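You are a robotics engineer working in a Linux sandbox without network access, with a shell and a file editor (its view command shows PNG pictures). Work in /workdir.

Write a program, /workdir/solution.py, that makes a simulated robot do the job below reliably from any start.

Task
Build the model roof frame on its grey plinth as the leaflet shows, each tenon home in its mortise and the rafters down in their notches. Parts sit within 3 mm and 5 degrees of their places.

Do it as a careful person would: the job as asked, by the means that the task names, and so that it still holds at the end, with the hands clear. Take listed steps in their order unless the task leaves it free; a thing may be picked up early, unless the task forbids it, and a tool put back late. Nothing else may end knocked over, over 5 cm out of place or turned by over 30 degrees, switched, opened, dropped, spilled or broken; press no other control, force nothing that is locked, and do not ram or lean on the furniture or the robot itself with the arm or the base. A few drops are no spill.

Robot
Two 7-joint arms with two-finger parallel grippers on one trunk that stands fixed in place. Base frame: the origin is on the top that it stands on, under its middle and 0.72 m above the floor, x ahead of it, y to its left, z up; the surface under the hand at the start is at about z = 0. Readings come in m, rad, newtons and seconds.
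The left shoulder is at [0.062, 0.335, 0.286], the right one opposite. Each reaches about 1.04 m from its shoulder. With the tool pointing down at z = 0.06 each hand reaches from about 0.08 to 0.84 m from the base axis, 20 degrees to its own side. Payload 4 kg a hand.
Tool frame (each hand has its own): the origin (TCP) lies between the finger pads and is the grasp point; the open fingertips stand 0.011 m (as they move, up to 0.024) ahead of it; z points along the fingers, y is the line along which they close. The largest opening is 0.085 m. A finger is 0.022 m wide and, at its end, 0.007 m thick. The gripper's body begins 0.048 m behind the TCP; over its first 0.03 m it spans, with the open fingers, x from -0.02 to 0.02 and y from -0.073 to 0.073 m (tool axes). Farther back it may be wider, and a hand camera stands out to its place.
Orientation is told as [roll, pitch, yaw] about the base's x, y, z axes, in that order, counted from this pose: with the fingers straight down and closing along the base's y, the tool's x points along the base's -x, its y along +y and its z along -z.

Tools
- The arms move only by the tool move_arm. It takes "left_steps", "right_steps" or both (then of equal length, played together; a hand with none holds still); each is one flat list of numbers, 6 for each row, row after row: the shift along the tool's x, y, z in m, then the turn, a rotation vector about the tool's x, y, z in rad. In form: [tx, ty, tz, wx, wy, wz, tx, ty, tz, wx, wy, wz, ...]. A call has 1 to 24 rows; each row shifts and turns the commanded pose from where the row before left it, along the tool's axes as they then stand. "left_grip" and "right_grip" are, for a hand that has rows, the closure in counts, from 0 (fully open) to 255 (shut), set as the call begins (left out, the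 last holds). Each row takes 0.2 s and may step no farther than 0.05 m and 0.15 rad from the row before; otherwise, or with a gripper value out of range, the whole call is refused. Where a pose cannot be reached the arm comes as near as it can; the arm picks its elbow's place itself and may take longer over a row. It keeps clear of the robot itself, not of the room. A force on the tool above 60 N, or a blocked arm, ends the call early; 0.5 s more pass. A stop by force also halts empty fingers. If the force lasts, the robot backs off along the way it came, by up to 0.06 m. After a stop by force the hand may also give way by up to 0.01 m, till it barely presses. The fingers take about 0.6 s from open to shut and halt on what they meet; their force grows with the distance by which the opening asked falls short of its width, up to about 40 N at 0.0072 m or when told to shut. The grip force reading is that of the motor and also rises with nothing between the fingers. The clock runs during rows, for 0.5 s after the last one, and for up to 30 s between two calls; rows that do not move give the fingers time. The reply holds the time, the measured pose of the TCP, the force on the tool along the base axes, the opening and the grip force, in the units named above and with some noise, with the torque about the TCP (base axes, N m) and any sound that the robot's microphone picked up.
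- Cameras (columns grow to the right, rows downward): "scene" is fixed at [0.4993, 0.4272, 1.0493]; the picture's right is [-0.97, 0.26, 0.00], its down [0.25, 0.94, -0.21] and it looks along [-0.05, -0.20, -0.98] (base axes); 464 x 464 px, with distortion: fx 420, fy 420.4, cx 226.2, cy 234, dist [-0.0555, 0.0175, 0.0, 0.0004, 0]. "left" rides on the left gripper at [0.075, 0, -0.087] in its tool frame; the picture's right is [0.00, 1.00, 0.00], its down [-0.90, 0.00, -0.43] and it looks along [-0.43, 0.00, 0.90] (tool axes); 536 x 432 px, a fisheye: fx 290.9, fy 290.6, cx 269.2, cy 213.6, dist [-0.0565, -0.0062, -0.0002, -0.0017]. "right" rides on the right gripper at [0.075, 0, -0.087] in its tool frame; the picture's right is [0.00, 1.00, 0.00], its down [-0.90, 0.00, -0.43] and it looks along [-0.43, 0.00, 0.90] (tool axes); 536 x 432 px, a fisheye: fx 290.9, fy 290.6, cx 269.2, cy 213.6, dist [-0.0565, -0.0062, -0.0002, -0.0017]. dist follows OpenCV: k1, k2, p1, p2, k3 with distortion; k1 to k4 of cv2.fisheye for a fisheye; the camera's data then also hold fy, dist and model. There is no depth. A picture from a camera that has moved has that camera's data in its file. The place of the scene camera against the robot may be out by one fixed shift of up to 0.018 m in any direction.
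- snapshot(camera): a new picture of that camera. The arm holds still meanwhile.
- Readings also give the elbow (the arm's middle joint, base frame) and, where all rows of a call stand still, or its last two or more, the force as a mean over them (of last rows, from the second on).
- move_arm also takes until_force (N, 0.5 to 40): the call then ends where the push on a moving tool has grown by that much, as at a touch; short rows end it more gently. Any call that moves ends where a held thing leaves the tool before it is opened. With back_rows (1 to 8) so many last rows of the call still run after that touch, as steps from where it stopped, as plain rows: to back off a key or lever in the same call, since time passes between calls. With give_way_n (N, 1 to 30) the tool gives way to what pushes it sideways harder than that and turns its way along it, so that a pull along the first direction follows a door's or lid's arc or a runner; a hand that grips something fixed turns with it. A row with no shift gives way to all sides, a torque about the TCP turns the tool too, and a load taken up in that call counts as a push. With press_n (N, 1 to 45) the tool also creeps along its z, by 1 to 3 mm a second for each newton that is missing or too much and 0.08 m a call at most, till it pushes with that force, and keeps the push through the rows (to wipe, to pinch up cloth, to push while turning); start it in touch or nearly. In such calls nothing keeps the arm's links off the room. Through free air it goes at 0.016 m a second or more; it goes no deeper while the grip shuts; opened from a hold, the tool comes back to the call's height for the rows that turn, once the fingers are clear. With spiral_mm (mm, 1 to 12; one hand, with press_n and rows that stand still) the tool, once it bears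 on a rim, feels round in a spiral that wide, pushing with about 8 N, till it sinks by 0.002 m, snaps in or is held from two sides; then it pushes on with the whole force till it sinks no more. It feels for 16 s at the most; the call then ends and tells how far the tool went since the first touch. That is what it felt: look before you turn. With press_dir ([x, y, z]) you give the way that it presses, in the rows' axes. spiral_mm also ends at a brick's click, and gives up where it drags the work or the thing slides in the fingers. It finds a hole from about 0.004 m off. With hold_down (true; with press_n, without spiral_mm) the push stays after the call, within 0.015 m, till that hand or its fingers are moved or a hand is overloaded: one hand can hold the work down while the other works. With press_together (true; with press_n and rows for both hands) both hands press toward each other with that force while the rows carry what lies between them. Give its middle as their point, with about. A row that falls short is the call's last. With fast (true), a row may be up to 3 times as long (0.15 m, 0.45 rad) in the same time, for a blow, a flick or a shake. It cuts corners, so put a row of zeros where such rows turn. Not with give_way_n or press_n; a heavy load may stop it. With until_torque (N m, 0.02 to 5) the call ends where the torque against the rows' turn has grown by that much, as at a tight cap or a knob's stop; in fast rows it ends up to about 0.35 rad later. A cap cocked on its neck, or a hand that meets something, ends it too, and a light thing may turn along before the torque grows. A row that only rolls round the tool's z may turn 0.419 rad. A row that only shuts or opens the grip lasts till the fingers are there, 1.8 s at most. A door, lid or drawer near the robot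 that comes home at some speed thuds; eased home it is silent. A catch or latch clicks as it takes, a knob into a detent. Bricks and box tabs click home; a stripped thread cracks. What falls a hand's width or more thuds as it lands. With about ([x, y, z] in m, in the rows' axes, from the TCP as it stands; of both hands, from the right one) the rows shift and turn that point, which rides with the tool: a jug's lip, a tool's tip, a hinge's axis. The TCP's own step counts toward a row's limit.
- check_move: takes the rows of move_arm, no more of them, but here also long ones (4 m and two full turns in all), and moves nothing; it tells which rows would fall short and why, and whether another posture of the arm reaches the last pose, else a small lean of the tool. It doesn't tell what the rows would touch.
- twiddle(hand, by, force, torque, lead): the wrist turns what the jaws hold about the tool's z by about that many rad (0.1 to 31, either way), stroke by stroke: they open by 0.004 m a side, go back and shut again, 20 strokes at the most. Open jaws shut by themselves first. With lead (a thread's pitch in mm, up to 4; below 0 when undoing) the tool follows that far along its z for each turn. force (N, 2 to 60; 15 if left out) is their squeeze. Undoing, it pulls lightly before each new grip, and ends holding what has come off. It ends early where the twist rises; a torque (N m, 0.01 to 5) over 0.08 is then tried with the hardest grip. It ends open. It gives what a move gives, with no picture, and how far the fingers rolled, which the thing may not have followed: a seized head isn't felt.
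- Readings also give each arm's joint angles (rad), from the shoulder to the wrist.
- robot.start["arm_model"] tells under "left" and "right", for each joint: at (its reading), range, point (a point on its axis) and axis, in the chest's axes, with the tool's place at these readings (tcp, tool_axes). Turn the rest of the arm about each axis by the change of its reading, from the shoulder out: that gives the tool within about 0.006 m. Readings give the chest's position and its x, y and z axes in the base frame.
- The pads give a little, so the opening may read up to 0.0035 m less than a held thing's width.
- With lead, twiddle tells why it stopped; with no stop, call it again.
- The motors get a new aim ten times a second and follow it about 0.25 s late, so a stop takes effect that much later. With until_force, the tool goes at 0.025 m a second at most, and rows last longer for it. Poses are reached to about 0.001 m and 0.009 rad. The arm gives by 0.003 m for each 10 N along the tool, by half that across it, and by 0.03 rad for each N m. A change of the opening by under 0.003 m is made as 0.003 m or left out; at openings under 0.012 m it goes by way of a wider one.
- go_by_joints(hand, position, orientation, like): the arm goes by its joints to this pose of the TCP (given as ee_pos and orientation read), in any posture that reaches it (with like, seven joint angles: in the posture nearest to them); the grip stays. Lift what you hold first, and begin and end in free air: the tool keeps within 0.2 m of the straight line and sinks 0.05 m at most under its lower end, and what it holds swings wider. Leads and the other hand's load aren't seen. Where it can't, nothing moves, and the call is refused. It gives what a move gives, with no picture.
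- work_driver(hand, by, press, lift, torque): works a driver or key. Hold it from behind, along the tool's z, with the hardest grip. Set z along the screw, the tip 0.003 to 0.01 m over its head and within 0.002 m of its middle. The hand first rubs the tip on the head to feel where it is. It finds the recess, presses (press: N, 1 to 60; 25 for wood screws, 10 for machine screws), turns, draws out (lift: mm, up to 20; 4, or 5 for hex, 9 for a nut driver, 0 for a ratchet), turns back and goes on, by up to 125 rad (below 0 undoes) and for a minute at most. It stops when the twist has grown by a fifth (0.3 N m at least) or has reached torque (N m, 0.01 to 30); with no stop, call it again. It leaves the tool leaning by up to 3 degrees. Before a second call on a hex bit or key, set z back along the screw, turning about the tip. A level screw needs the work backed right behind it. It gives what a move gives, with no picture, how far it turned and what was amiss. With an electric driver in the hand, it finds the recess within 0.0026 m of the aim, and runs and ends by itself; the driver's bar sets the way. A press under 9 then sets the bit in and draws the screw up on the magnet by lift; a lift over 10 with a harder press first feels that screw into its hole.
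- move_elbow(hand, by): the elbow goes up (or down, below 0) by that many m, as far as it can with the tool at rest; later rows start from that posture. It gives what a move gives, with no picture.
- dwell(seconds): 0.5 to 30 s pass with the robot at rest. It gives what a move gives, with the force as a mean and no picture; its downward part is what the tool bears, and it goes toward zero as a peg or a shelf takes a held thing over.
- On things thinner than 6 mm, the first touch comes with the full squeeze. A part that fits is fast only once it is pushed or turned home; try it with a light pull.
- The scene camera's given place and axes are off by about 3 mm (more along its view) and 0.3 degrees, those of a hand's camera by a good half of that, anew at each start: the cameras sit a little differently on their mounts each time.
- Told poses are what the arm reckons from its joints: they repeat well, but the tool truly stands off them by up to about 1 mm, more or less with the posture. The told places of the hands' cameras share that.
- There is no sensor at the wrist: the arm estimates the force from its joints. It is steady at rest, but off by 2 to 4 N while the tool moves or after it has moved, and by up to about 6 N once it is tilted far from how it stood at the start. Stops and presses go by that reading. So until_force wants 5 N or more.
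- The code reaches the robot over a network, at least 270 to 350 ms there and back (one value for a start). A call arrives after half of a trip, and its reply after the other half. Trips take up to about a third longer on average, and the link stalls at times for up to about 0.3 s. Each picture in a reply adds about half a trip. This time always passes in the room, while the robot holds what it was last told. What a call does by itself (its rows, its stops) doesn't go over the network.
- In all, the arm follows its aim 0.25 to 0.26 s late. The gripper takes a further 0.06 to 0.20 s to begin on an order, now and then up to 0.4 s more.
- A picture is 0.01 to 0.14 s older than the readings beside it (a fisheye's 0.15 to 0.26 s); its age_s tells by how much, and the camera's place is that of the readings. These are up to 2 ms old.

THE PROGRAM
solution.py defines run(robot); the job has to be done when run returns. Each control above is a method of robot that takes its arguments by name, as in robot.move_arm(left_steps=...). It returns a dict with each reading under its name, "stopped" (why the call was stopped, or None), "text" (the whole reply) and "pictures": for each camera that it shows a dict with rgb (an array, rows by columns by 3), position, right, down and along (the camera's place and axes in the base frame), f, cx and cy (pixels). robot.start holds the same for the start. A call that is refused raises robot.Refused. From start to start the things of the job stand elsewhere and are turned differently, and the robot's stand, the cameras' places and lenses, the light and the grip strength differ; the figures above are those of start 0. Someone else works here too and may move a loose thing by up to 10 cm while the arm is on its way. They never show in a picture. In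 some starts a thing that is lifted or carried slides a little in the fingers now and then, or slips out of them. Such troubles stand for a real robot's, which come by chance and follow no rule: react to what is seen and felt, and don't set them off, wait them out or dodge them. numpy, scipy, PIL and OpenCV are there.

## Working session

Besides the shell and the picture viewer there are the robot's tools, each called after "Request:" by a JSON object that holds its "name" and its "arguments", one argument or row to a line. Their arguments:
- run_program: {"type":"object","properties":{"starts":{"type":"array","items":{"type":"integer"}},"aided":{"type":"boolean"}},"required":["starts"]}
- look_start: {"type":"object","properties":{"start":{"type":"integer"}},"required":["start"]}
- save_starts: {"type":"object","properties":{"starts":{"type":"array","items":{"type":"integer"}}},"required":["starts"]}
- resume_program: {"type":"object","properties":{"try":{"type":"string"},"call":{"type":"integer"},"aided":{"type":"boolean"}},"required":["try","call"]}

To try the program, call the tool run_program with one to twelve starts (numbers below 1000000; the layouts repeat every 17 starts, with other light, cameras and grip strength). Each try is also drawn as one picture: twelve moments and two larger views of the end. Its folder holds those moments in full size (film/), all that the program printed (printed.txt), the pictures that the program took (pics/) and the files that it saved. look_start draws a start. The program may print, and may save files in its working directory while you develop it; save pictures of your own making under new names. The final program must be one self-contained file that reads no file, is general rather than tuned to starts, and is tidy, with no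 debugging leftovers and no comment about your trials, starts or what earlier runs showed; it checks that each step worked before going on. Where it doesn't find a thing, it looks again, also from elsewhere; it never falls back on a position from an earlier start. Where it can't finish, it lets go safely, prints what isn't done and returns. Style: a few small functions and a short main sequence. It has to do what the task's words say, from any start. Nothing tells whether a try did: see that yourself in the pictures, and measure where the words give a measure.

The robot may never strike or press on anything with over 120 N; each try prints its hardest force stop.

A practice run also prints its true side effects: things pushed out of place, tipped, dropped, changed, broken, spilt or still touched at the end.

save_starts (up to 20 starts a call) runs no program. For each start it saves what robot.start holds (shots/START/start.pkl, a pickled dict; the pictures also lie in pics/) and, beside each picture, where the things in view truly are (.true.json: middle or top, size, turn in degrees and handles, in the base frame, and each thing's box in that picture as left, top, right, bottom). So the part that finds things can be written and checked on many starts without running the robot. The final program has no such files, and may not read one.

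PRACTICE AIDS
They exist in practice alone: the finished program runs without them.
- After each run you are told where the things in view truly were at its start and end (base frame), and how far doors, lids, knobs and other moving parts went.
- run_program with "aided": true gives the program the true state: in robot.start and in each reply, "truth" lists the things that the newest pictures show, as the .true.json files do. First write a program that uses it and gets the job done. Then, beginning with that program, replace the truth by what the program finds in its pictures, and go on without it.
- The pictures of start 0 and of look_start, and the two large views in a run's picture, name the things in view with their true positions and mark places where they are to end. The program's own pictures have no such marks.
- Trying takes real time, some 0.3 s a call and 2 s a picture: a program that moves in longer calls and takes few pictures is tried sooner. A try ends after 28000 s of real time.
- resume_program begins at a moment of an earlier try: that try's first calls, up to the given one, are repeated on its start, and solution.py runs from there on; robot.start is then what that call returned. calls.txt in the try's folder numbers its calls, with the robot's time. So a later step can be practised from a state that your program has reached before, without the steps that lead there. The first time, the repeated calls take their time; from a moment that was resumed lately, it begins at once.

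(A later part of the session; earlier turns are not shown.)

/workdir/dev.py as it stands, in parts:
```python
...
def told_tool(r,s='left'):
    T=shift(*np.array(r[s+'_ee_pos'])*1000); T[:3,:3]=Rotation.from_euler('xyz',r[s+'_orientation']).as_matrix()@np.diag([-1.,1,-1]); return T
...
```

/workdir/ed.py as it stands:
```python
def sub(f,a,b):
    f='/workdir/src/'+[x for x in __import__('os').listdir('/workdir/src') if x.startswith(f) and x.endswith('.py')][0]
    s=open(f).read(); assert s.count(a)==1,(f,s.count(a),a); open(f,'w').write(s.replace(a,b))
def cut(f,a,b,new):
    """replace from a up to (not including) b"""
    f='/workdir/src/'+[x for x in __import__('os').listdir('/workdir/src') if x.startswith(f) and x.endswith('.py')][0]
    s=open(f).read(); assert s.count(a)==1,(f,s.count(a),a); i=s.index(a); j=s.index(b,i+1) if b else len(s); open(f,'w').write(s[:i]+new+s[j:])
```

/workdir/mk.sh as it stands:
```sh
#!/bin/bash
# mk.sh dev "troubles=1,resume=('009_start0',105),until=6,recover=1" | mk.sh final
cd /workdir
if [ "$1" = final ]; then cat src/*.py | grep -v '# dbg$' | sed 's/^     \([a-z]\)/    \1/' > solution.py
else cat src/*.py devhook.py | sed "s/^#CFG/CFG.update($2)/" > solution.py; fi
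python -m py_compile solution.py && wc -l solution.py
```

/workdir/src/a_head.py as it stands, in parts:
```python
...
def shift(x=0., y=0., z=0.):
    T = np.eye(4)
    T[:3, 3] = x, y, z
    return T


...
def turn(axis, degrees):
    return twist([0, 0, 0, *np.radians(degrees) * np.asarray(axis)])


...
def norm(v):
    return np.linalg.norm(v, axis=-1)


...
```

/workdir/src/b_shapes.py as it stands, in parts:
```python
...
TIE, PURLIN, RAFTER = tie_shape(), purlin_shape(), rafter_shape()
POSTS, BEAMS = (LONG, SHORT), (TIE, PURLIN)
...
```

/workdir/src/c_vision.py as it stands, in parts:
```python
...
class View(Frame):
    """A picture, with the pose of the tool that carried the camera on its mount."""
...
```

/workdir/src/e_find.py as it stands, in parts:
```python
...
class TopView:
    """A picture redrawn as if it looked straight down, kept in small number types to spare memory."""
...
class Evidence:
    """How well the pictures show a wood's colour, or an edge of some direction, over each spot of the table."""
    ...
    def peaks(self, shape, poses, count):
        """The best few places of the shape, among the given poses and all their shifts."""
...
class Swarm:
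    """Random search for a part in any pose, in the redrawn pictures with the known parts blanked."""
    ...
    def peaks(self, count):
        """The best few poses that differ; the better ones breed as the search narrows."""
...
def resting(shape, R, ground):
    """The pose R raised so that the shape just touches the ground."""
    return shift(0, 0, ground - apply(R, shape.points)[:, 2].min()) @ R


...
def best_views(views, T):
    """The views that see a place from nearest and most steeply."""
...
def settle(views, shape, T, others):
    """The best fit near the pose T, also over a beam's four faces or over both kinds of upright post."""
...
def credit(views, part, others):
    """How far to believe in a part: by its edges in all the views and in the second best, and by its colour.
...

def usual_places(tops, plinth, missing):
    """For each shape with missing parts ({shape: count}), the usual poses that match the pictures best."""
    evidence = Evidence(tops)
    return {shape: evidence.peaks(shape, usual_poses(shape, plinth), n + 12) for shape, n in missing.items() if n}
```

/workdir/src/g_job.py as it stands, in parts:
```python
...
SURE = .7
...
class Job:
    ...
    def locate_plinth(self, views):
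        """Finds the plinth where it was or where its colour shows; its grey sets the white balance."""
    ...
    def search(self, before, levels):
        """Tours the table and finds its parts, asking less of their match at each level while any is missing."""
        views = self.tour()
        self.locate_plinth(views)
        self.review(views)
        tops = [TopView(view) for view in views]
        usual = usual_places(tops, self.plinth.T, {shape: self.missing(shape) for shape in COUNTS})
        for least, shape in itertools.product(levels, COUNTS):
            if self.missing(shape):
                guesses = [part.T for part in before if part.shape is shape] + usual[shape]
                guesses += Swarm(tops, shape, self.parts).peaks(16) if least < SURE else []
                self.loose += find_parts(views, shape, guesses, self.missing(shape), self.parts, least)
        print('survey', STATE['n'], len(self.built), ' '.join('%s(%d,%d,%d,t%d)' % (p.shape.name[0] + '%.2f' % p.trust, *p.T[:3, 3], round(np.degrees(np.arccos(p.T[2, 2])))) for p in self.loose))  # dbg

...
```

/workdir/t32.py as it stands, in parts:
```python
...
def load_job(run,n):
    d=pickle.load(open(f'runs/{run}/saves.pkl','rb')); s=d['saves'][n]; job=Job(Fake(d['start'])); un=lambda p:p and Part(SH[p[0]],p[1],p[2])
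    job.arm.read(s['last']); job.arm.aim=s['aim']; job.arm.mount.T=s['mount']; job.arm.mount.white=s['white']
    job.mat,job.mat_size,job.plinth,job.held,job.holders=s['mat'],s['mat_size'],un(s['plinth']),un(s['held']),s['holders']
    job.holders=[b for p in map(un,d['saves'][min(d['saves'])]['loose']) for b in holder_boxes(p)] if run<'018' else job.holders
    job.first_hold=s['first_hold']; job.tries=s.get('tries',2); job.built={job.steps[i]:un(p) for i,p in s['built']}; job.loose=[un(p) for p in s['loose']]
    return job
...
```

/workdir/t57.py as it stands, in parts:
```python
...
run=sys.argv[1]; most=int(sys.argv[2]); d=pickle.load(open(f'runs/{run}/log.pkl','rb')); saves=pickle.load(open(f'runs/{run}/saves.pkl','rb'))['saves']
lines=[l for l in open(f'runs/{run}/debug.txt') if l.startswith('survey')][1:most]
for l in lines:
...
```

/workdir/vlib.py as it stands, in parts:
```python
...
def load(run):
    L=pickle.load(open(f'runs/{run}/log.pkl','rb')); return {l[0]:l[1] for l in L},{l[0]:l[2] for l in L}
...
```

Request:
{"name": "run_program", "arguments": {
  "starts": [116,117,118,119,120,132,121,122,123,124,125,126]
}}

```text
start 116: the program ran to its end; ended at 697 s after 367 calls; force stops 0; side effects: none; picture: runs/028_start116/film.png
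truly, at the start (base frame, m): model plinth middle [0.492, 0.177, 0.02], turned 180.0 degrees; long model post middle [0.288, 0.28, 0.067], turned 180.0 degrees; long model post middle [0.24, 0.28, 0.067], turned 180.0 degrees; long model post middle [0.192, 0.28, 0.067], turned 180.0 degrees; long model post middle [0.288, 0.328, 0.067], turned 180.0 degrees; model tie beam middle [0.607, 0.309, 0.017], turned -75.0 degrees; short model post middle [0.24, 0.328, 0.048], turned 180.0 degrees; model tie beam middle [0.401, 0.315, 0.017], turned -90.0 degrees; short model post middle [0.192, 0.328, 0.048], turned 180.0 degrees; notched model beam middle [0.73, 0.252, 0.017], turned 78.0 degrees; notched model beam middle [0.908, 0.235, 0.008], turned -97.0 degrees; notched model beam middle [0.794, 0.2, 0.017], turned -90.0 degrees; model rafter pair middle [0.31, 0.151, 0.067], turned 180.0 degrees; model rafter pair middle [0.264, 0.151, 0.067], turned 180.0 degrees; model rafter pair middle [0.218, 0.151, 0.067], turned 180.0 degrees; model rafter pair middle [0.172, 0.152, 0.067], turned 180.0 degrees
truly, at the end (base frame, m): model plinth middle [0.493, 0.178, 0.02], turned 180.0 degrees; long model post middle [0.578, 0.232, 0.076], turned 180.0 degrees; long model post middle [0.408, 0.233, 0.076], turned 180.0 degrees; long model post middle [0.408, 0.123, 0.076], turned 180.0 degrees; long model post middle [0.578, 0.122, 0.076], turned 180.0 degrees; model tie beam middle [0.408, 0.178, 0.109], turned 180.0 degrees; short model post middle [0.578, 0.177, 0.143], turned 90.0 degrees; model tie beam middle [0.578, 0.177, 0.109], turned 180.0 degrees; short model post middle [0.408, 0.178, 0.143], turned 180.0 degrees; notched model beam middle [0.493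, 0.123, 0.125], turned 180.0 degrees; notched model beam middle [0.493, 0.178, 0.177], turned 0.0 degrees; notched model beam middle [0.494, 0.233, 0.125], turned 0.0 degrees; model rafter pair middle [0.605, 0.178, 0.151], turned 180.0 degrees; model rafter pair middle [0.533, 0.178, 0.151], turned 180.0 degrees; model rafter pair middle [0.453, 0.178, 0.151], turned 180.0 degrees; model rafter pair middle [0.381, 0.179, 0.151], turned 180.0 degrees
The frame is built.

start 117: the program ran to its end; ended at 659 s after 359 calls; force stops 0; side effects: none; picture: runs/028_start117/film.png
truly, at the start (base frame, m): model plinth middle [0.505, 0.174, 0.02], turned 179.0 degrees; long model post middle [0.301, 0.278, 0.067], turned 179.0 degrees; long model post middle [0.253, 0.279, 0.067], turned 179.0 degrees; long model post middle [0.205, 0.279, 0.067], turned 179.0 degrees; long model post middle [0.302, 0.326, 0.067], turned 179.0 degrees; model tie beam middle [0.586, 0.298, 0.017], turned 76.0 degrees; short model post middle [0.254, 0.327, 0.048], turned 179.0 degrees; model tie beam middle [0.415, 0.312, 0.017], turned -91.0 degrees; short model post middle [0.206, 0.327, 0.048], turned 179.0 degrees; notched model beam middle [0.71, 0.196, 0.017], turned -91.0 degrees; notched model beam middle [0.758, 0.196, 0.017], turned -91.0 degrees; notched model beam middle [0.83, 0.153, 0.017], turned 78.0 degrees; model rafter pair middle [0.323, 0.149, 0.067], turned 179.0 degrees; model rafter pair middle [0.277, 0.149, 0.067], turned 179.0 degrees; model rafter pair middle [0.231, 0.15, 0.067], turned 179.0 degrees; model rafter pair middle [0.185, 0.151, 0.067], turned 179.0 degrees
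truly, at the end (base frame, m): model plinth middle [0.505, 0.174, 0.02], turned 179.0 degrees; long model post middle [0.591, 0.228, 0.076], turned 179.0 degrees; long model post middle [0.421, 0.23, 0.076], turned 89.0 degrees; long model post middle [0.42, 0.12, 0.076], turned 179.0 degrees; long model post middle [0.59, 0.118, 0.076], turned 179.0 degrees; model tie beam middle [0.421, 0.175, 0.109], turned -1.0 degrees; short model post middle [0.591, 0.173, 0.143], turned 179.0 degrees; model tie beam middle [0.591, 0.173, 0.109], turned 179.0 degrees; short model post middle [0.421, 0.175, 0.143], turned 179.0 degrees; notched model beam middle [0.505, 0.119, 0.125], turned -1.0 degrees; notched model beam middle [0.506, 0.229, 0.125], turned -1.0 degrees; notched model beam middle [0.506, 0.174, 0.177], turned 179.0 degrees; model rafter pair middle [0.618, 0.173, 0.151], turned 179.0 degrees; model rafter pair middle [0.546, 0.173, 0.151], turned 179.0 degrees; model rafter pair middle [0.466, 0.175, 0.151], turned 179.0 degrees; model rafter pair middle [0.394, 0.175, 0.151], turned 179.0 degrees
The frame is built.

start 118: the program ran to its end; ended at 732 s after 381 calls; force stops 0; side effects: none; picture: runs/028_start118/film.png
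truly, at the start (base frame, m): model plinth middle [0.569, 0.165, 0.02], turned 177.0 degrees; long model post middle [0.37, 0.278, 0.067], turned 177.0 degrees; long model post middle [0.322, 0.281, 0.067], turned 177.0 degrees; long model post middle [0.274, 0.283, 0.067], turned 177.0 degrees; long model post middle [0.373, 0.326, 0.067], turned 177.0 degrees; model tie beam middle [0.667, 0.297, 0.017], turned -93.0 degrees; short model post middle [0.325, 0.329, 0.048], turned 177.0 degrees; model tie beam middle [0.506, 0.327, 0.017], turned -61.0 degrees; short model post middle [0.277, 0.331, 0.048], turned 177.0 degrees; notched model beam middle [0.775, 0.178, 0.017], turned -93.0 degrees; notched model beam middle [0.823, 0.176, 0.017], turned -93.0 degrees; notched model beam middle [0.921, 0.14, 0.015], turned 74.0 degrees; model rafter pair middle [0.386, 0.148, 0.067], turned 177.0 degrees; model rafter pair middle [0.34, 0.15, 0.067], turned 177.0 degrees; model rafter pair middle [0.294, 0.153, 0.067], turned 177.0 degrees; model rafter pair middle [0.248, 0.156, 0.067], turned 177.0 degrees
truly, at the end (base frame, m): model plinth middle [0.569, 0.165, 0.02], turned 177.0 degrees; long model post middle [0.657, 0.215, 0.076], turned 177.0 degrees; long model post middle [0.488, 0.225, 0.076], turned 177.0 degrees; long model post middle [0.481, 0.115, 0.076], turned 177.0 degrees; long model post middle [0.651, 0.105, 0.076], turned 177.0 degrees; model tie beam middle [0.485, 0.17, 0.109], turned 177.0 degrees; short model post middle [0.654, 0.16, 0.143], turned 87.0 degrees; model tie beam middle [0.654, 0.16, 0.109], turned -3.0 degrees; short model post middle [0.484, 0.17, 0.143], turned 177.0 degrees; notched model beam middle [0.566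, 0.11, 0.125], turned -3.0 degrees; notched model beam middle [0.572, 0.22, 0.125], turned 177.0 degrees; notched model beam middle [0.57, 0.165, 0.177], turned -3.0 degrees; model rafter pair middle [0.681, 0.159, 0.151], turned -3.0 degrees; model rafter pair middle [0.609, 0.163, 0.151], turned 177.0 degrees; model rafter pair middle [0.53, 0.168, 0.151], turned 177.0 degrees; model rafter pair middle [0.458, 0.171, 0.151], turned 177.0 degrees
The frame is built.

start 119: the program ran to its end; ended at 727 s after 384 calls; force stops 0; side effects: none; picture: runs/028_start119/film.png
truly, at the start (base frame, m): model plinth middle [0.496, 0.188, 0.02], turned 180.0 degrees; long model post middle [0.292, 0.29, 0.067], turned 180.0 degrees; long model post middle [0.244, 0.29, 0.067], turned 180.0 degrees; long model post middle [0.196, 0.291, 0.067], turned 180.0 degrees; long model post middle [0.292, 0.338, 0.067], turned 180.0 degrees; model tie beam middle [0.587, 0.324, 0.017], turned -90.0 degrees; short model post middle [0.244, 0.338, 0.048], turned 180.0 degrees; model tie beam middle [0.405, 0.325, 0.017], turned -90.0 degrees; short model post middle [0.196, 0.339, 0.048], turned 180.0 degrees; notched model beam middle [0.701, 0.211, 0.017], turned -90.0 degrees; notched model beam middle [0.749, 0.211, 0.017], turned -90.0 degrees; notched model beam middle [0.859, 0.213, 0.008], turned 91.0 degrees; model rafter pair middle [0.314, 0.161, 0.067], turned 180.0 degrees; model rafter pair middle [0.268, 0.161, 0.067], turned 180.0 degrees; model rafter pair middle [0.222, 0.162, 0.067], turned 180.0 degrees; model rafter pair middle [0.176, 0.162, 0.067], turned 180.0 degrees
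truly, at the end (base frame, m): model plinth middle [0.496, 0.188, 0.02], turned 179.0 degrees; long model post middle [0.582, 0.243, 0.076], turned 179.0 degrees; long model post middle [0.412, 0.244, 0.076], turned -90.0 degrees; long model post middle [0.411, 0.134, 0.076], turned 180.0 degrees; long model post middle [0.581, 0.133, 0.076], turned 180.0 degrees; model tie beam middle [0.411, 0.189, 0.109], turned 179.0 degrees; short model post middle [0.582, 0.188, 0.143], turned -91.0 degrees; model tie beam middle [0.581, 0.187, 0.109], turned -1.0 degrees; short model post middle [0.411, 0.189, 0.143], turned 179.0 degrees; notched model beam middle [0.496, 0.133, 0.125], turned 0.0 degrees; notched model beam middle [0.497, 0.243, 0.125], turned -1.0 degrees; notched model beam middle [0.497, 0.188, 0.177], turned 179.0 degrees; model rafter pair middle [0.609, 0.187, 0.151], turned 180.0 degrees; model rafter pair middle [0.537, 0.188, 0.151], turned 179.0 degrees; model rafter pair middle [0.457, 0.189, 0.151], turned 179.0 degrees; model rafter pair middle [0.385, 0.19, 0.151], turned 179.0 degrees
The frame is built.

start 120: the program ran to its end; ended at 968 s after 474 calls; force stops 0; side effects: none; picture: runs/028_start120/film.png
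truly, at the start (base frame, m): model plinth middle [0.562, 0.203, 0.02], turned 179.0 degrees; long model post middle [0.359, 0.307, 0.067], turned 179.0 degrees; long model post middle [0.311, 0.308, 0.067], turned 179.0 degrees; long model post middle [0.263, 0.309, 0.067], turned 179.0 degrees; long model post middle [0.359, 0.355, 0.067], turned 179.0 degrees; model tie beam middle [0.931, 0.204, 0.009], turned -27.0 degrees; short model post middle [0.311, 0.356, 0.048], turned 179.0 degrees; model tie beam middle [0.472, 0.342, 0.017], turned -91.0 degrees; short model post middle [0.263, 0.357, 0.048], turned 179.0 degrees; notched model beam middle [0.768, 0.225, 0.017], turned -91.0 degrees; notched model beam middle [0.816, 0.225, 0.017], turned -91.0 degrees; notched model beam middle [0.864, 0.224, 0.017], turned -91.0 degrees; model rafter pair middle [0.38, 0.178, 0.067], turned 179.0 degrees; model rafter pair middle [0.334, 0.179, 0.067], turned 179.0 degrees; model rafter pair middle [0.288, 0.179, 0.067], turned 179.0 degrees; model rafter pair middle [0.242, 0.18, 0.067], turned 179.0 degrees
truly, at the end (base frame, m): model plinth middle [0.562, 0.203, 0.02], turned 179.0 degrees; long model post middle [0.647, 0.147, 0.076], turned 179.0 degrees; long model post middle [0.478, 0.26, 0.076], turned 179.0 degrees; long model post middle [0.477, 0.15, 0.076], turned 179.0 degrees; long model post middle [0.648, 0.257, 0.076], turned 179.0 degrees; model tie beam middle [0.478, 0.204, 0.109], turned -1.0 degrees; short model post middle [0.648, 0.202, 0.143], turned 179.0 degrees; model tie beam middle [0.648, 0.202, 0.109], turned 179.0 degrees; short model post middle [0.478, 0.204, 0.143], turned 179.0 degrees; notched model beam middle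 [0.562, 0.148, 0.125], turned -1.0 degrees; notched model beam middle [0.564, 0.258, 0.125], turned -1.0 degrees; notched model beam middle [0.563, 0.203, 0.177], turned 179.0 degrees; model rafter pair middle [0.675, 0.201, 0.151], turned 179.0 degrees; model rafter pair middle [0.603, 0.203, 0.151], turned 179.0 degrees; model rafter pair middle [0.523, 0.204, 0.151], turned 179.0 degrees; model rafter pair middle [0.451, 0.204, 0.151], turned 179.0 degrees
Trouble: the tie beam is not where it was seen
Trouble: stopped in row 3 (left hand): the held thing left the tool; the commanded pose is now the measured one
The frame is built.

start 132: the program ran to its end; ended at 739 s after 393 calls; force stops 0; side effects: none; picture: runs/028_start132/film.png
truly, at the start (base frame, m): model plinth middle [0.496, 0.191, 0.02], turned 178.0 degrees; long model post middle [0.294, 0.298, 0.067], turned 178.0 degrees; long model post middle [0.246, 0.3, 0.067], turned 178.0 degrees; long model post middle [0.198, 0.301, 0.067], turned 178.0 degrees; long model post middle [0.296, 0.346, 0.067], turned 178.0 degrees; model tie beam middle [0.606, 0.297, 0.017], turned -90.0 degrees; short model post middle [0.248, 0.348, 0.048], turned 178.0 degrees; model tie beam middle [0.408, 0.331, 0.017], turned -92.0 degrees; short model post middle [0.2, 0.349, 0.048], turned 178.0 degrees; notched model beam middle [0.867, 0.25, 0.009], turned 92.0 degrees; notched model beam middle [0.746, 0.161, 0.017], turned 87.0 degrees; notched model beam middle [0.798, 0.207, 0.017], turned -92.0 degrees; model rafter pair middle [0.313, 0.169, 0.067], turned 178.0 degrees; model rafter pair middle [0.267, 0.17, 0.067], turned 178.0 degrees; model rafter pair middle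 [0.221, 0.172, 0.067], turned 178.0 degrees; model rafter pair middle [0.175, 0.173, 0.067], turned 178.0 degrees
truly, at the end (base frame, m): model plinth middle [0.496, 0.191, 0.02], turned 178.0 degrees; long model post middle [0.583, 0.243, 0.076], turned 178.0 degrees; long model post middle [0.413, 0.248, 0.076], turned 178.0 degrees; long model post middle [0.41, 0.138, 0.076], turned 178.0 degrees; long model post middle [0.58, 0.133, 0.076], turned 178.0 degrees; model tie beam middle [0.411, 0.193, 0.109], turned 179.0 degrees; short model post middle [0.582, 0.188, 0.143], turned 178.0 degrees; model tie beam middle [0.582, 0.188, 0.109], turned 178.0 degrees; short model post middle [0.412, 0.193, 0.143], turned 179.0 degrees; notched model beam middle [0.497, 0.191, 0.177], turned -1.0 degrees; notched model beam middle [0.495, 0.136, 0.125], turned 178.0 degrees; notched model beam middle [0.498, 0.246, 0.125], turned -2.0 degrees; model rafter pair middle [0.608, 0.188, 0.151], turned -2.0 degrees; model rafter pair middle [0.537, 0.19, 0.151], turned 178.0 degrees; model rafter pair middle [0.457, 0.191, 0.151], turned 178.0 degrees; model rafter pair middle [0.385, 0.194, 0.151], turned -2.0 degrees
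Trouble: stopped in row 1 (left hand): the held thing left the tool; the commanded pose is now the measured one
The frame is built.

start 121: the program ran to its end; ended at 667 s after 356 calls; force stops 0; side effects: none; picture: runs/028_start121/film.png
truly, at the start (base frame, m): model plinth middle [0.516, 0.192, 0.02], turned 178.0 degrees; long model post middle [0.315, 0.3, 0.067], turned 178.0 degrees; long model post middle [0.267, 0.301, 0.067], turned 178.0 degrees; long model post middle [0.219, 0.303, 0.067], turned 178.0 degrees; long model post middle [0.316, 0.348, 0.067], turned 178.0 degrees; model tie beam middle [0.611, 0.327, 0.017], turned -92.0 degrees; short model post middle [0.268, 0.349, 0.048], turned 178.0 degrees; model tie beam middle [0.429, 0.332, 0.017], turned -92.0 degrees; short model post middle [0.22, 0.351, 0.048], turned 178.0 degrees; notched model beam middle [0.703, 0.16, 0.017], turned -104.0 degrees; notched model beam middle [0.77, 0.209, 0.017], turned -92.0 degrees; notched model beam middle [0.818, 0.208, 0.017], turned -92.0 degrees; model rafter pair middle [0.334, 0.17, 0.067], turned 178.0 degrees; model rafter pair middle [0.288, 0.172, 0.067], turned 178.0 degrees; model rafter pair middle [0.242, 0.173, 0.067], turned 178.0 degrees; model rafter pair middle [0.196, 0.175, 0.067], turned 178.0 degrees
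truly, at the end (base frame, m): model plinth middle [0.516, 0.192, 0.02], turned 178.0 degrees; long model post middle [0.604, 0.245, 0.076], turned 178.0 degrees; long model post middle [0.433, 0.25, 0.076], turned 88.0 degrees; long model post middle [0.43, 0.14, 0.076], turned 88.0 degrees; long model post middle [0.6, 0.135, 0.076], turned 88.0 degrees; model tie beam middle [0.432, 0.195, 0.109], turned 178.0 degrees; short model post middle [0.602, 0.19, 0.143], turned -91.0 degrees; model tie beam middle [0.602, 0.19, 0.109], turned 178.0 degrees; short model post middle [0.432, 0.194, 0.143], turned 179.0 degrees; notched model beam middle [0.515, 0.137, 0.125], turned -2.0 degrees; notched model beam middle [0.519, 0.247, 0.125], turned -2.0 degrees; notched model beam middle [0.517, 0.192, 0.177], turned -1.0 degrees; model rafter pair middle [0.629, 0.19, 0.151], turned 178.0 degrees; model rafter pair middle [0.557, 0.192, 0.151], turned 178.0 degrees; model rafter pair middle [0.477, 0.194, 0.151], turned 178.0 degrees; model rafter pair middle [0.406, 0.195, 0.151], turned 178.0 degrees
The frame is built.

start 122: the program ran to its end; ended at 852 s after 431 calls; force stops 0; side effects: none; picture: runs/028_start122/film.png
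truly, at the start (base frame, m): model plinth middle [0.507, 0.187, 0.02], turned 180.0 degrees; long model post middle [0.303, 0.289, 0.067], turned 180.0 degrees; long model post middle [0.255, 0.29, 0.067], turned 180.0 degrees; long model post middle [0.207, 0.29, 0.067], turned 180.0 degrees; long model post middle [0.303, 0.337, 0.067], turned 180.0 degrees; model tie beam middle [0.598, 0.324, 0.017], turned -90.0 degrees; short model post middle [0.255, 0.338, 0.048], turned 180.0 degrees; model tie beam middle [0.416, 0.325, 0.017], turned -90.0 degrees; short model post middle [0.207, 0.338, 0.048], turned 180.0 degrees; notched model beam middle [0.712, 0.211, 0.017], turned -90.0 degrees; notched model beam middle [0.897, 0.243, 0.013], turned 116.0 degrees; notched model beam middle [0.794, 0.15, 0.017], turned -96.0 degrees; model rafter pair middle [0.325, 0.16, 0.067], turned 180.0 degrees; model rafter pair middle [0.279, 0.161, 0.067], turned 180.0 degrees; model rafter pair middle [0.233, 0.161, 0.067], turned 180.0 degrees; model rafter pair middle [0.187, 0.161, 0.067], turned 180.0 degrees
truly, at the end (base frame, m): model plinth middle [0.507, 0.187, 0.02], turned 180.0 degrees; long model post middle [0.593, 0.242, 0.076], turned 89.0 degrees; long model post middle [0.423, 0.243, 0.076], turned 180.0 degrees; long model post middle [0.422, 0.133, 0.076], turned -90.0 degrees; long model post middle [0.592, 0.132, 0.076], turned 180.0 degrees; model tie beam middle [0.423, 0.187, 0.109], turned 180.0 degrees; short model post middle [0.593, 0.187, 0.143], turned -90.0 degrees; model tie beam middle [0.593, 0.187, 0.109], turned 0.0 degrees; short model post middle [0.423, 0.188, 0.143], turned 180.0 degrees; notched model beam middle [0.507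, 0.132, 0.125], turned 0.0 degrees; notched model beam middle [0.508, 0.187, 0.177], turned 0.0 degrees; notched model beam middle [0.508, 0.242, 0.125], turned -1.0 degrees; model rafter pair middle [0.62, 0.186, 0.151], turned 0.0 degrees; model rafter pair middle [0.548, 0.187, 0.151], turned 180.0 degrees; model rafter pair middle [0.467, 0.188, 0.151], turned 179.0 degrees; model rafter pair middle [0.396, 0.188, 0.151], turned 179.0 degrees
Trouble: stopped in row 10 (left hand): the held thing left the tool; the commanded pose is now the measured one
Trouble: stopped in row 5 (left hand): the held thing left the tool; the commanded pose is now the measured one
The frame is built.

start 123: the program ran to its end; ended at 1184 s after 567 calls; force stops 0; side effects: none; picture: runs/028_start123/film.png
truly, at the start (base frame, m): model plinth middle [0.486, 0.175, 0.02], turned 177.0 degrees; long model post middle [0.287, 0.286, 0.067], turned 177.0 degrees; long model post middle [0.239, 0.289, 0.067], turned 177.0 degrees; long model post middle [0.191, 0.291, 0.067], turned 177.0 degrees; long model post middle [0.289, 0.334, 0.067], turned 177.0 degrees; model tie beam middle [0.587, 0.328, 0.017], turned -86.0 degrees; short model post middle [0.241, 0.336, 0.048], turned 177.0 degrees; model tie beam middle [0.421, 0.371, 0.009], turned -93.0 degrees; short model post middle [0.193, 0.339, 0.048], turned 177.0 degrees; notched model beam middle [0.703, 0.24, 0.017], turned 90.0 degrees; notched model beam middle [0.74, 0.188, 0.017], turned -93.0 degrees; notched model beam middle [0.887, 0.15, 0.008], turned 68.0 degrees; model rafter pair middle [0.303, 0.156, 0.067], turned 177.0 degrees; model rafter pair middle [0.257, 0.158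, 0.067], turned 177.0 degrees; model rafter pair middle [0.211, 0.161, 0.067], turned 177.0 degrees; model rafter pair middle [0.166, 0.163, 0.067], turned 177.0 degrees
truly, at the end (base frame, m): model plinth middle [0.487, 0.175, 0.02], turned 177.0 degrees; long model post middle [0.575, 0.226, 0.076], turned 177.0 degrees; long model post middle [0.405, 0.235, 0.076], turned 177.0 degrees; long model post middle [0.4, 0.125, 0.076], turned 87.0 degrees; long model post middle [0.569, 0.117, 0.076], turned 177.0 degrees; model tie beam middle [0.402, 0.18, 0.109], turned 177.0 degrees; short model post middle [0.572, 0.171, 0.143], turned 177.0 degrees; model tie beam middle [0.572, 0.171, 0.109], turned 177.0 degrees; short model post middle [0.402, 0.18, 0.143], turned 177.0 degrees; notched model beam middle [0.484, 0.121, 0.125], turned 177.0 degrees; notched model beam middle [0.49, 0.231, 0.125], turned -3.0 degrees; notched model beam middle [0.487, 0.176, 0.177], turned -3.0 degrees; model rafter pair middle [0.599, 0.17, 0.151], turned -3.0 degrees; model rafter pair middle [0.527, 0.174, 0.151], turned 177.0 degrees; model rafter pair middle [0.447, 0.178, 0.151], turned 177.0 degrees; model rafter pair middle [0.376, 0.182, 0.151], turned -3.0 degrees
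Trouble: stopped in row 15 (left hand): the held thing left the tool; the commanded pose is now the measured one
Trouble: stopped in row 1 (left hand): the held thing left the tool; the commanded pose is now the measured one
Trouble: stopped in row 1 (left hand): the held thing left the tool; the commanded pose is now the measured one
Trouble: stopped in row 5 (left hand): the held thing left the tool; the commanded pose is now the measured one
Trouble: stopped in row 3 (left hand): the held thing left the tool; the commanded pose is now the measured one
The frame is built.

start 124: the program ran to its end; ended at 695 s after 374 calls; force stops 0; side effects: none; picture: runs/028_start124/film.png
truly, at the start (base frame, m): model plinth middle [0.557, 0.184, 0.02], turned 177.0 degrees; long model post middle [0.358, 0.296, 0.067], turned 177.0 degrees; long model post middle [0.31, 0.298, 0.067], turned 177.0 degrees; long model post middle [0.262, 0.3, 0.067], turned 177.0 degrees; long model post middle [0.36, 0.344, 0.067], turned 177.0 degrees; model tie beam middle [0.654, 0.317, 0.017], turned -93.0 degrees; short model post middle [0.312, 0.346, 0.048], turned 177.0 degrees; model tie beam middle [0.472, 0.326, 0.017], turned -93.0 degrees; short model post middle [0.264, 0.348, 0.048], turned 177.0 degrees; notched model beam middle [0.763, 0.199, 0.017], turned -93.0 degrees; notched model beam middle [0.811, 0.197, 0.017], turned -93.0 degrees; notched model beam middle [0.887, 0.236, 0.017], turned 103.0 degrees; model rafter pair middle [0.374, 0.166, 0.067], turned 177.0 degrees; model rafter pair middle [0.328, 0.168, 0.067], turned 177.0 degrees; model rafter pair middle [0.282, 0.17, 0.067], turned 177.0 degrees; model rafter pair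 middle [0.236, 0.173, 0.067], turned 177.0 degrees
truly, at the end (base frame, m): model plinth middle [0.557, 0.184, 0.02], turned 177.0 degrees; long model post middle [0.64, 0.125, 0.076], turned 177.0 degrees; long model post middle [0.476, 0.244, 0.076], turned 177.0 degrees; long model post middle [0.47, 0.134, 0.076], turned 177.0 degrees; long model post middle [0.645, 0.235, 0.076], turned 177.0 degrees; model tie beam middle [0.473, 0.188, 0.109], turned 177.0 degrees; short model post middle [0.643, 0.179, 0.143], turned 177.0 degrees; model tie beam middle [0.643, 0.179, 0.109], turned 177.0 degrees; short model post middle [0.473, 0.189, 0.143], turned 177.0 degrees; notched model beam middle [0.555, 0.129, 0.125], turned -3.0 degrees; notched model beam middle [0.561, 0.239, 0.125], turned -3.0 degrees; notched model beam middle [0.558, 0.184, 0.177], turned -3.0 degrees; model rafter pair middle [0.67, 0.178, 0.151], turned -3.0 degrees; model rafter pair middle [0.598, 0.181, 0.151], turned -3.0 degrees; model rafter pair middle [0.519, 0.185, 0.151], turned -3.0 degrees; model rafter pair middle [0.447, 0.19, 0.151], turned 177.0 degrees
The frame is built.

start 125: the program ran to its end; ended at 688 s after 378 calls; force stops 0; side effects: none; picture: runs/028_start125/film.png
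truly, at the start (base frame, m): model plinth middle [0.53, 0.185, 0.02], turned 180.0 degrees; long model post middle [0.325, 0.286, 0.067], turned 180.0 degrees; long model post middle [0.277, 0.286, 0.067], turned 180.0 degrees; long model post middle [0.229, 0.286, 0.067], turned 180.0 degrees; long model post middle [0.325, 0.334, 0.067], turned 180.0 degrees; model tie beam middle [0.62, 0.322, 0.017], turned -90.0 degrees; short model post middle [0.277, 0.334, 0.048], turned 180.0 degrees; model tie beam middle [0.546, 0.384, 0.009], turned -178.0 degrees; short model post middle [0.229, 0.334, 0.048], turned 180.0 degrees; notched model beam middle [0.714, 0.156, 0.017], turned 80.0 degrees; notched model beam middle [0.783, 0.21, 0.017], turned -90.0 degrees; notched model beam middle [0.856, 0.169, 0.017], turned -82.0 degrees; model rafter pair middle [0.348, 0.157, 0.067], turned 180.0 degrees; model rafter pair middle [0.302, 0.157, 0.067], turned 180.0 degrees; model rafter pair middle [0.256, 0.157, 0.067], turned 180.0 degrees; model rafter pair middle [0.21, 0.157, 0.067], turned 180.0 degrees
truly, at the end (base frame, m): model plinth middle [0.53, 0.185, 0.02], turned 180.0 degrees; long model post middle [0.616, 0.24, 0.076], turned -180.0 degrees; long model post middle [0.446, 0.24, 0.076], turned -180.0 degrees; long model post middle [0.446, 0.13, 0.076], turned 180.0 degrees; long model post middle [0.616, 0.13, 0.076], turned -180.0 degrees; model tie beam middle [0.446, 0.185, 0.109], turned -180.0 degrees; short model post middle [0.616, 0.185, 0.143], turned -180.0 degrees; model tie beam middle [0.616, 0.185, 0.109], turned 0.0 degrees; short model post middle [0.446, 0.185, 0.143], turned -180.0 degrees; notched model beam middle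 [0.531, 0.13, 0.125], turned -180.0 degrees; notched model beam middle [0.531, 0.24, 0.125], turned 0.0 degrees; notched model beam middle [0.531, 0.185, 0.177], turned -180.0 degrees; model rafter pair middle [0.643, 0.185, 0.151], turned -180.0 degrees; model rafter pair middle [0.571, 0.185, 0.151], turned -180.0 degrees; model rafter pair middle [0.491, 0.185, 0.151], turned -180.0 degrees; model rafter pair middle [0.419, 0.185, 0.151], turned -180.0 degrees
The frame is built.

start 126: the program ran to its end; ended at 733 s after 376 calls; force stops 0; side effects: none; picture: runs/028_start126/film.png
truly, at the start (base frame, m): model plinth middle [0.491, 0.164, 0.02], turned 177.0 degrees; long model post middle [0.291, 0.276, 0.067], turned 177.0 degrees; long model post middle [0.243, 0.279, 0.067], turned 177.0 degrees; long model post middle [0.195, 0.281, 0.067], turned 177.0 degrees; long model post middle [0.294, 0.324, 0.067], turned 177.0 degrees; model tie beam middle [0.588, 0.296, 0.017], turned -93.0 degrees; short model post middle [0.246, 0.326, 0.048], turned 177.0 degrees; model tie beam middle [0.406, 0.306, 0.017], turned -93.0 degrees; short model post middle [0.198, 0.329, 0.048], turned 177.0 degrees; notched model beam middle [0.697, 0.178, 0.017], turned -93.0 degrees; notched model beam middle [0.745, 0.176, 0.017], turned -93.0 degrees; notched model beam middle [0.867, 0.216, 0.014], turned 112.0 degrees; model rafter pair middle [0.307, 0.146, 0.067], turned 177.0 degrees; model rafter pair middle [0.261, 0.148, 0.067], turned 177.0 degrees; model rafter pair middle [0.215, 0.151, 0.067], turned 177.0 degrees; model rafter pair middle [0.17, 0.153, 0.067], turned 177.0 degrees
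truly, at the end (base frame, m): model plinth middle [0.491, 0.164, 0.02], turned 177.0 degrees; long model post middle [0.579, 0.215, 0.076], turned 177.0 degrees; long model post middle [0.409, 0.223, 0.076], turned 177.0 degrees; long model post middle [0.403, 0.114, 0.076], turned 177.0 degrees; long model post middle [0.573, 0.105, 0.076], turned 177.0 degrees; model tie beam middle [0.406, 0.169, 0.109], turned 177.0 degrees; short model post middle [0.576, 0.16, 0.143], turned -93.0 degrees; model tie beam middle [0.576, 0.16, 0.109], turned 177.0 degrees; short model post middle [0.406, 0.169, 0.143], turned 87.0 degrees; notched model beam middle [0.488, 0.109, 0.125], turned -3.0 degrees; notched model beam middle [0.494, 0.219, 0.125], turned -3.0 degrees; notched model beam middle [0.491, 0.164, 0.177], turned -3.0 degrees; model rafter pair middle [0.603, 0.159, 0.151], turned 177.0 degrees; model rafter pair middle [0.531, 0.162, 0.151], turned 177.0 degrees; model rafter pair middle [0.452, 0.166, 0.151], turned 177.0 degrees; model rafter pair middle [0.38, 0.169, 0.151], turned 177.0 degrees
The frame is built.
```

View /workdir/runs/028_start123/film.png

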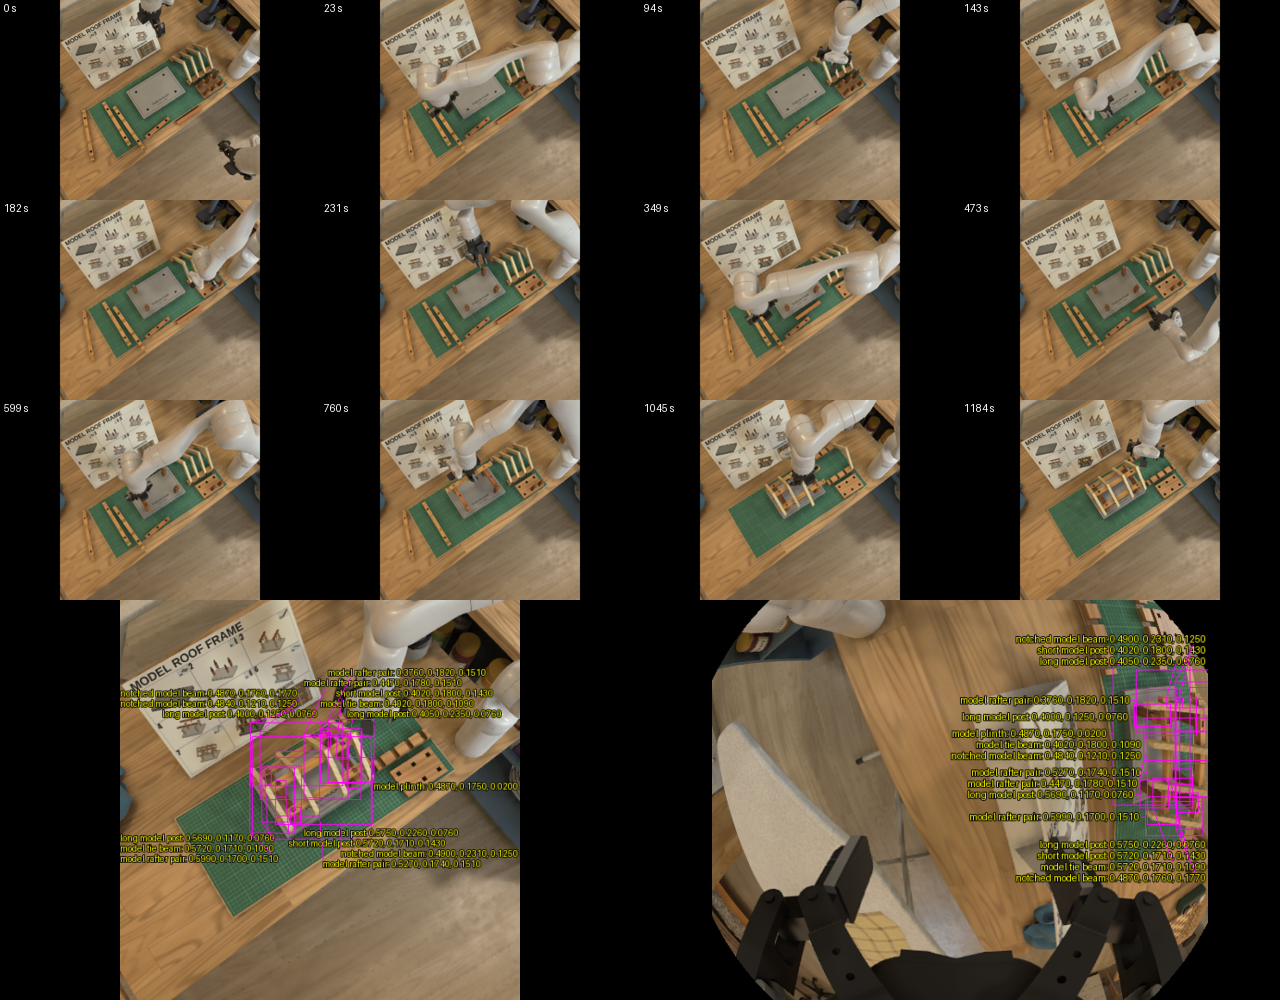

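```bash
cd /workdir; cat > e1.py <<'E'
from ed import *
sub('g','''                guesses += Swarm(tops, shape, self.parts).peaks(16) if least < SURE else []
''','''                if least < SURE:
                    guesses += Swarm(tops, shape, self.parts).peaks(16) + astride(self.plinth.T) * (shape is RAFTER)
''')
sub('e','''def usual_places(''','''def astride(plinth):
    """Poses of a rafter pair that has fallen onto the ridge."""
    return [plinth @ shift(x, 0, 126) @ turn(Z, 90) for x in range(-96, 97, 12)]


def usual_places(''')
E
python e1.py; grep -c '^survey' runs/025_start100/debug.txt; sed -i 's/\[1:most\]/[int(sys.argv[3]) if len(sys.argv)>3 else 1:most]/' t57.py; (timeout 500 python t57.py 025_start100 10 4 > /tmp/a.txt 2>&1 & timeout 500 python t57.py 025_start100 16 10 > /tmp/b.txt 2>&1; wait); cat /tmp/a.txt /tmp/b.txt
```

```text
19
025_start100 374 built 11 11 loose 3 4 odd [] old only [] new only [('r', 0.83, array([487, 174, 157]), 0)]
025_start100 391 built 11 11 loose 4 4 odd [('r', 63)] old only [('r', 0.64, array([700, 314, 147]), 63)] new only [('r', 0.78, array([487, 174, 157]), 0)]
025_start100 479 built 14 14 loose 0 1 odd [] old only [] new only [('r', 0.86, array([514, 172, 157]), 0)]
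025_start100 496 built 14 14 loose 0 1 odd [] old only [] new only [('r', 0.75, array([513, 172, 157]), 0)]
025_start100 514 built 14 14 loose 0 1 odd [] old only [] new only [('r', 0.84, array([514, 172, 157]), 0)]
025_start100 531 built 14 14 loose 1 1 odd [('r', 133)] old only [('r', 0.52, array([438, 341,  43]), 133)] new only [('r', 0.83, array([513, 172, 157]), 0)]
025_start100 552 built 14 14 loose 0 0 odd [] old only [] new only []
025_start100 569 built 14 14 loose 0 1 odd [] old only [] new only [('r', 0.71, array([513, 172, 157]), 0)]
025_start100 587 built 14 14 loose 0 1 odd [] old only [] new only [('r', 0.73, array([514, 172, 157]), 0)]
025_start100 605 built 14 14 loose 1 1 odd [('r', 122)] old only [('r', 0.56, array([568, 340,  54]), 122)] new only [('r', 0.87, array([513, 172, 157]), 0)]
025_start100 626 built 14 14 loose 0 1 odd [] old only [] new only [('r', 0.82, array([513, 172, 157]), 0)]
025_start100 643 built 14 14 loose 0 1 odd [] old only [] new only [('r', 0.77, array([513, 172, 157]), 0)]
```

```bash
cd /workdir; cat > t58.py <<'E'
from t32 import *
import warnings,re; warnings.filterwarnings('ignore')
for run,ns,chk in (('025_start101',(443,468),468),('025_start100',(264,290),290),('025_start101',(66,92),92),('025_start102',(317,334),334)):
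    d=pickle.load(open(f'runs/{run}/log.pkl','rb'))
    for n in ns:
        job=load_job(run,chk); tgt=[p for p in job.loose if p.shape in POSTS and abs(p.T[2,2])<.5][0]; job.loose.remove(tgt); sh=tgt.shape
        V=[View(e['pic'],told_tool(e['read']),job.arm.mount,e['read']['left_width']*1000) for e in [e for e in d['log'] if e['n']<=n][-8:]]
        job.locate_plinth(V); p=settle(best_views(V,tgt.T),sh,tgt.T,job.parts); c=credit(best_views(V,tgt.T),p,job.parts)
        tops=[TopView(v) for v in V]; t=time.time()
        G=Evidence(tops).peaks(sh,[resting(sh,turn(Z,yaw)@turn(Y,90),g) for yaw in range(0,360,4) for g in (10,31)],30); t=time.time()-t
        S=Swarm(tops,sh,job.parts).peaks(16)
        print(run,n,sh.name,tgt.T[:3,3].round(),'credit at truth %.2f'%c,'evidence ranks',[i for i,T in enumerate(G) if norm(T[:3,3]-tgt.T[:3,3])<7],'%.0fs'%t,'swarm ranks',[i for i,T in enumerate(S) if norm(T[:3,3]-tgt.T[:3,3])<7],flush=True)
E
timeout 570 python t58.py
```

```text
025_start101 443 short post [830. 208.  18.] credit at truth 0.00 evidence ranks [] 2s swarm ranks []
025_start101 468 short post [830. 208.  18.] credit at truth 0.80 evidence ranks [0] 2s swarm ranks [0, 1, 2, 3]
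025_start100 264 short post [748. 225.  18.] credit at truth 0.00 evidence ranks [] 2s swarm ranks []
025_start100 290 short post [748. 225.  18.] credit at truth 0.79 evidence ranks [0] 2s swarm ranks [0, 1, 2, 3]
025_start101 66 long post [420. 319.  30.] credit at truth 0.64 evidence ranks [] 2s swarm ranks [0]
025_start101 92 long post [420. 319.  30.] credit at truth 0.77 evidence ranks [] 2s swarm ranks [2, 7]
025_start102 317 short post [338. 266.  18.] credit at truth 0.80 evidence ranks [0] 2s swarm ranks [0, 1, 2, 3, 4, 5]
025_start102 334 short post [338. 266.  18.] credit at truth 0.82 evidence ranks [0] 2s swarm ranks [0, 1, 2, 3, 4, 5, 8]
```

```bash
cd /workdir; ./mk.sh final; awk 'length>120' solution.py; diff keep_final2.py solution.py; cp solution.py keep_final3.py; cp -r src src_bak29
```

```text
1587 solution.py
889a890,894
> def astride(plinth):
>     """Poses of a rafter pair that has fallen onto the ridge."""
>     return [plinth @ shift(x, 0, 126) @ turn(Z, 90) for x in range(-96, 97, 12)]
> 
> 
1236c1241,1242
<                 guesses += Swarm(tops, shape, self.parts).peaks(16) if least < SURE else []
---
>                 if least < SURE:
>                     guesses += Swarm(tops, shape, self.parts).peaks(16) + astride(self.plinth.T) * (shape is RAFTER)
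```

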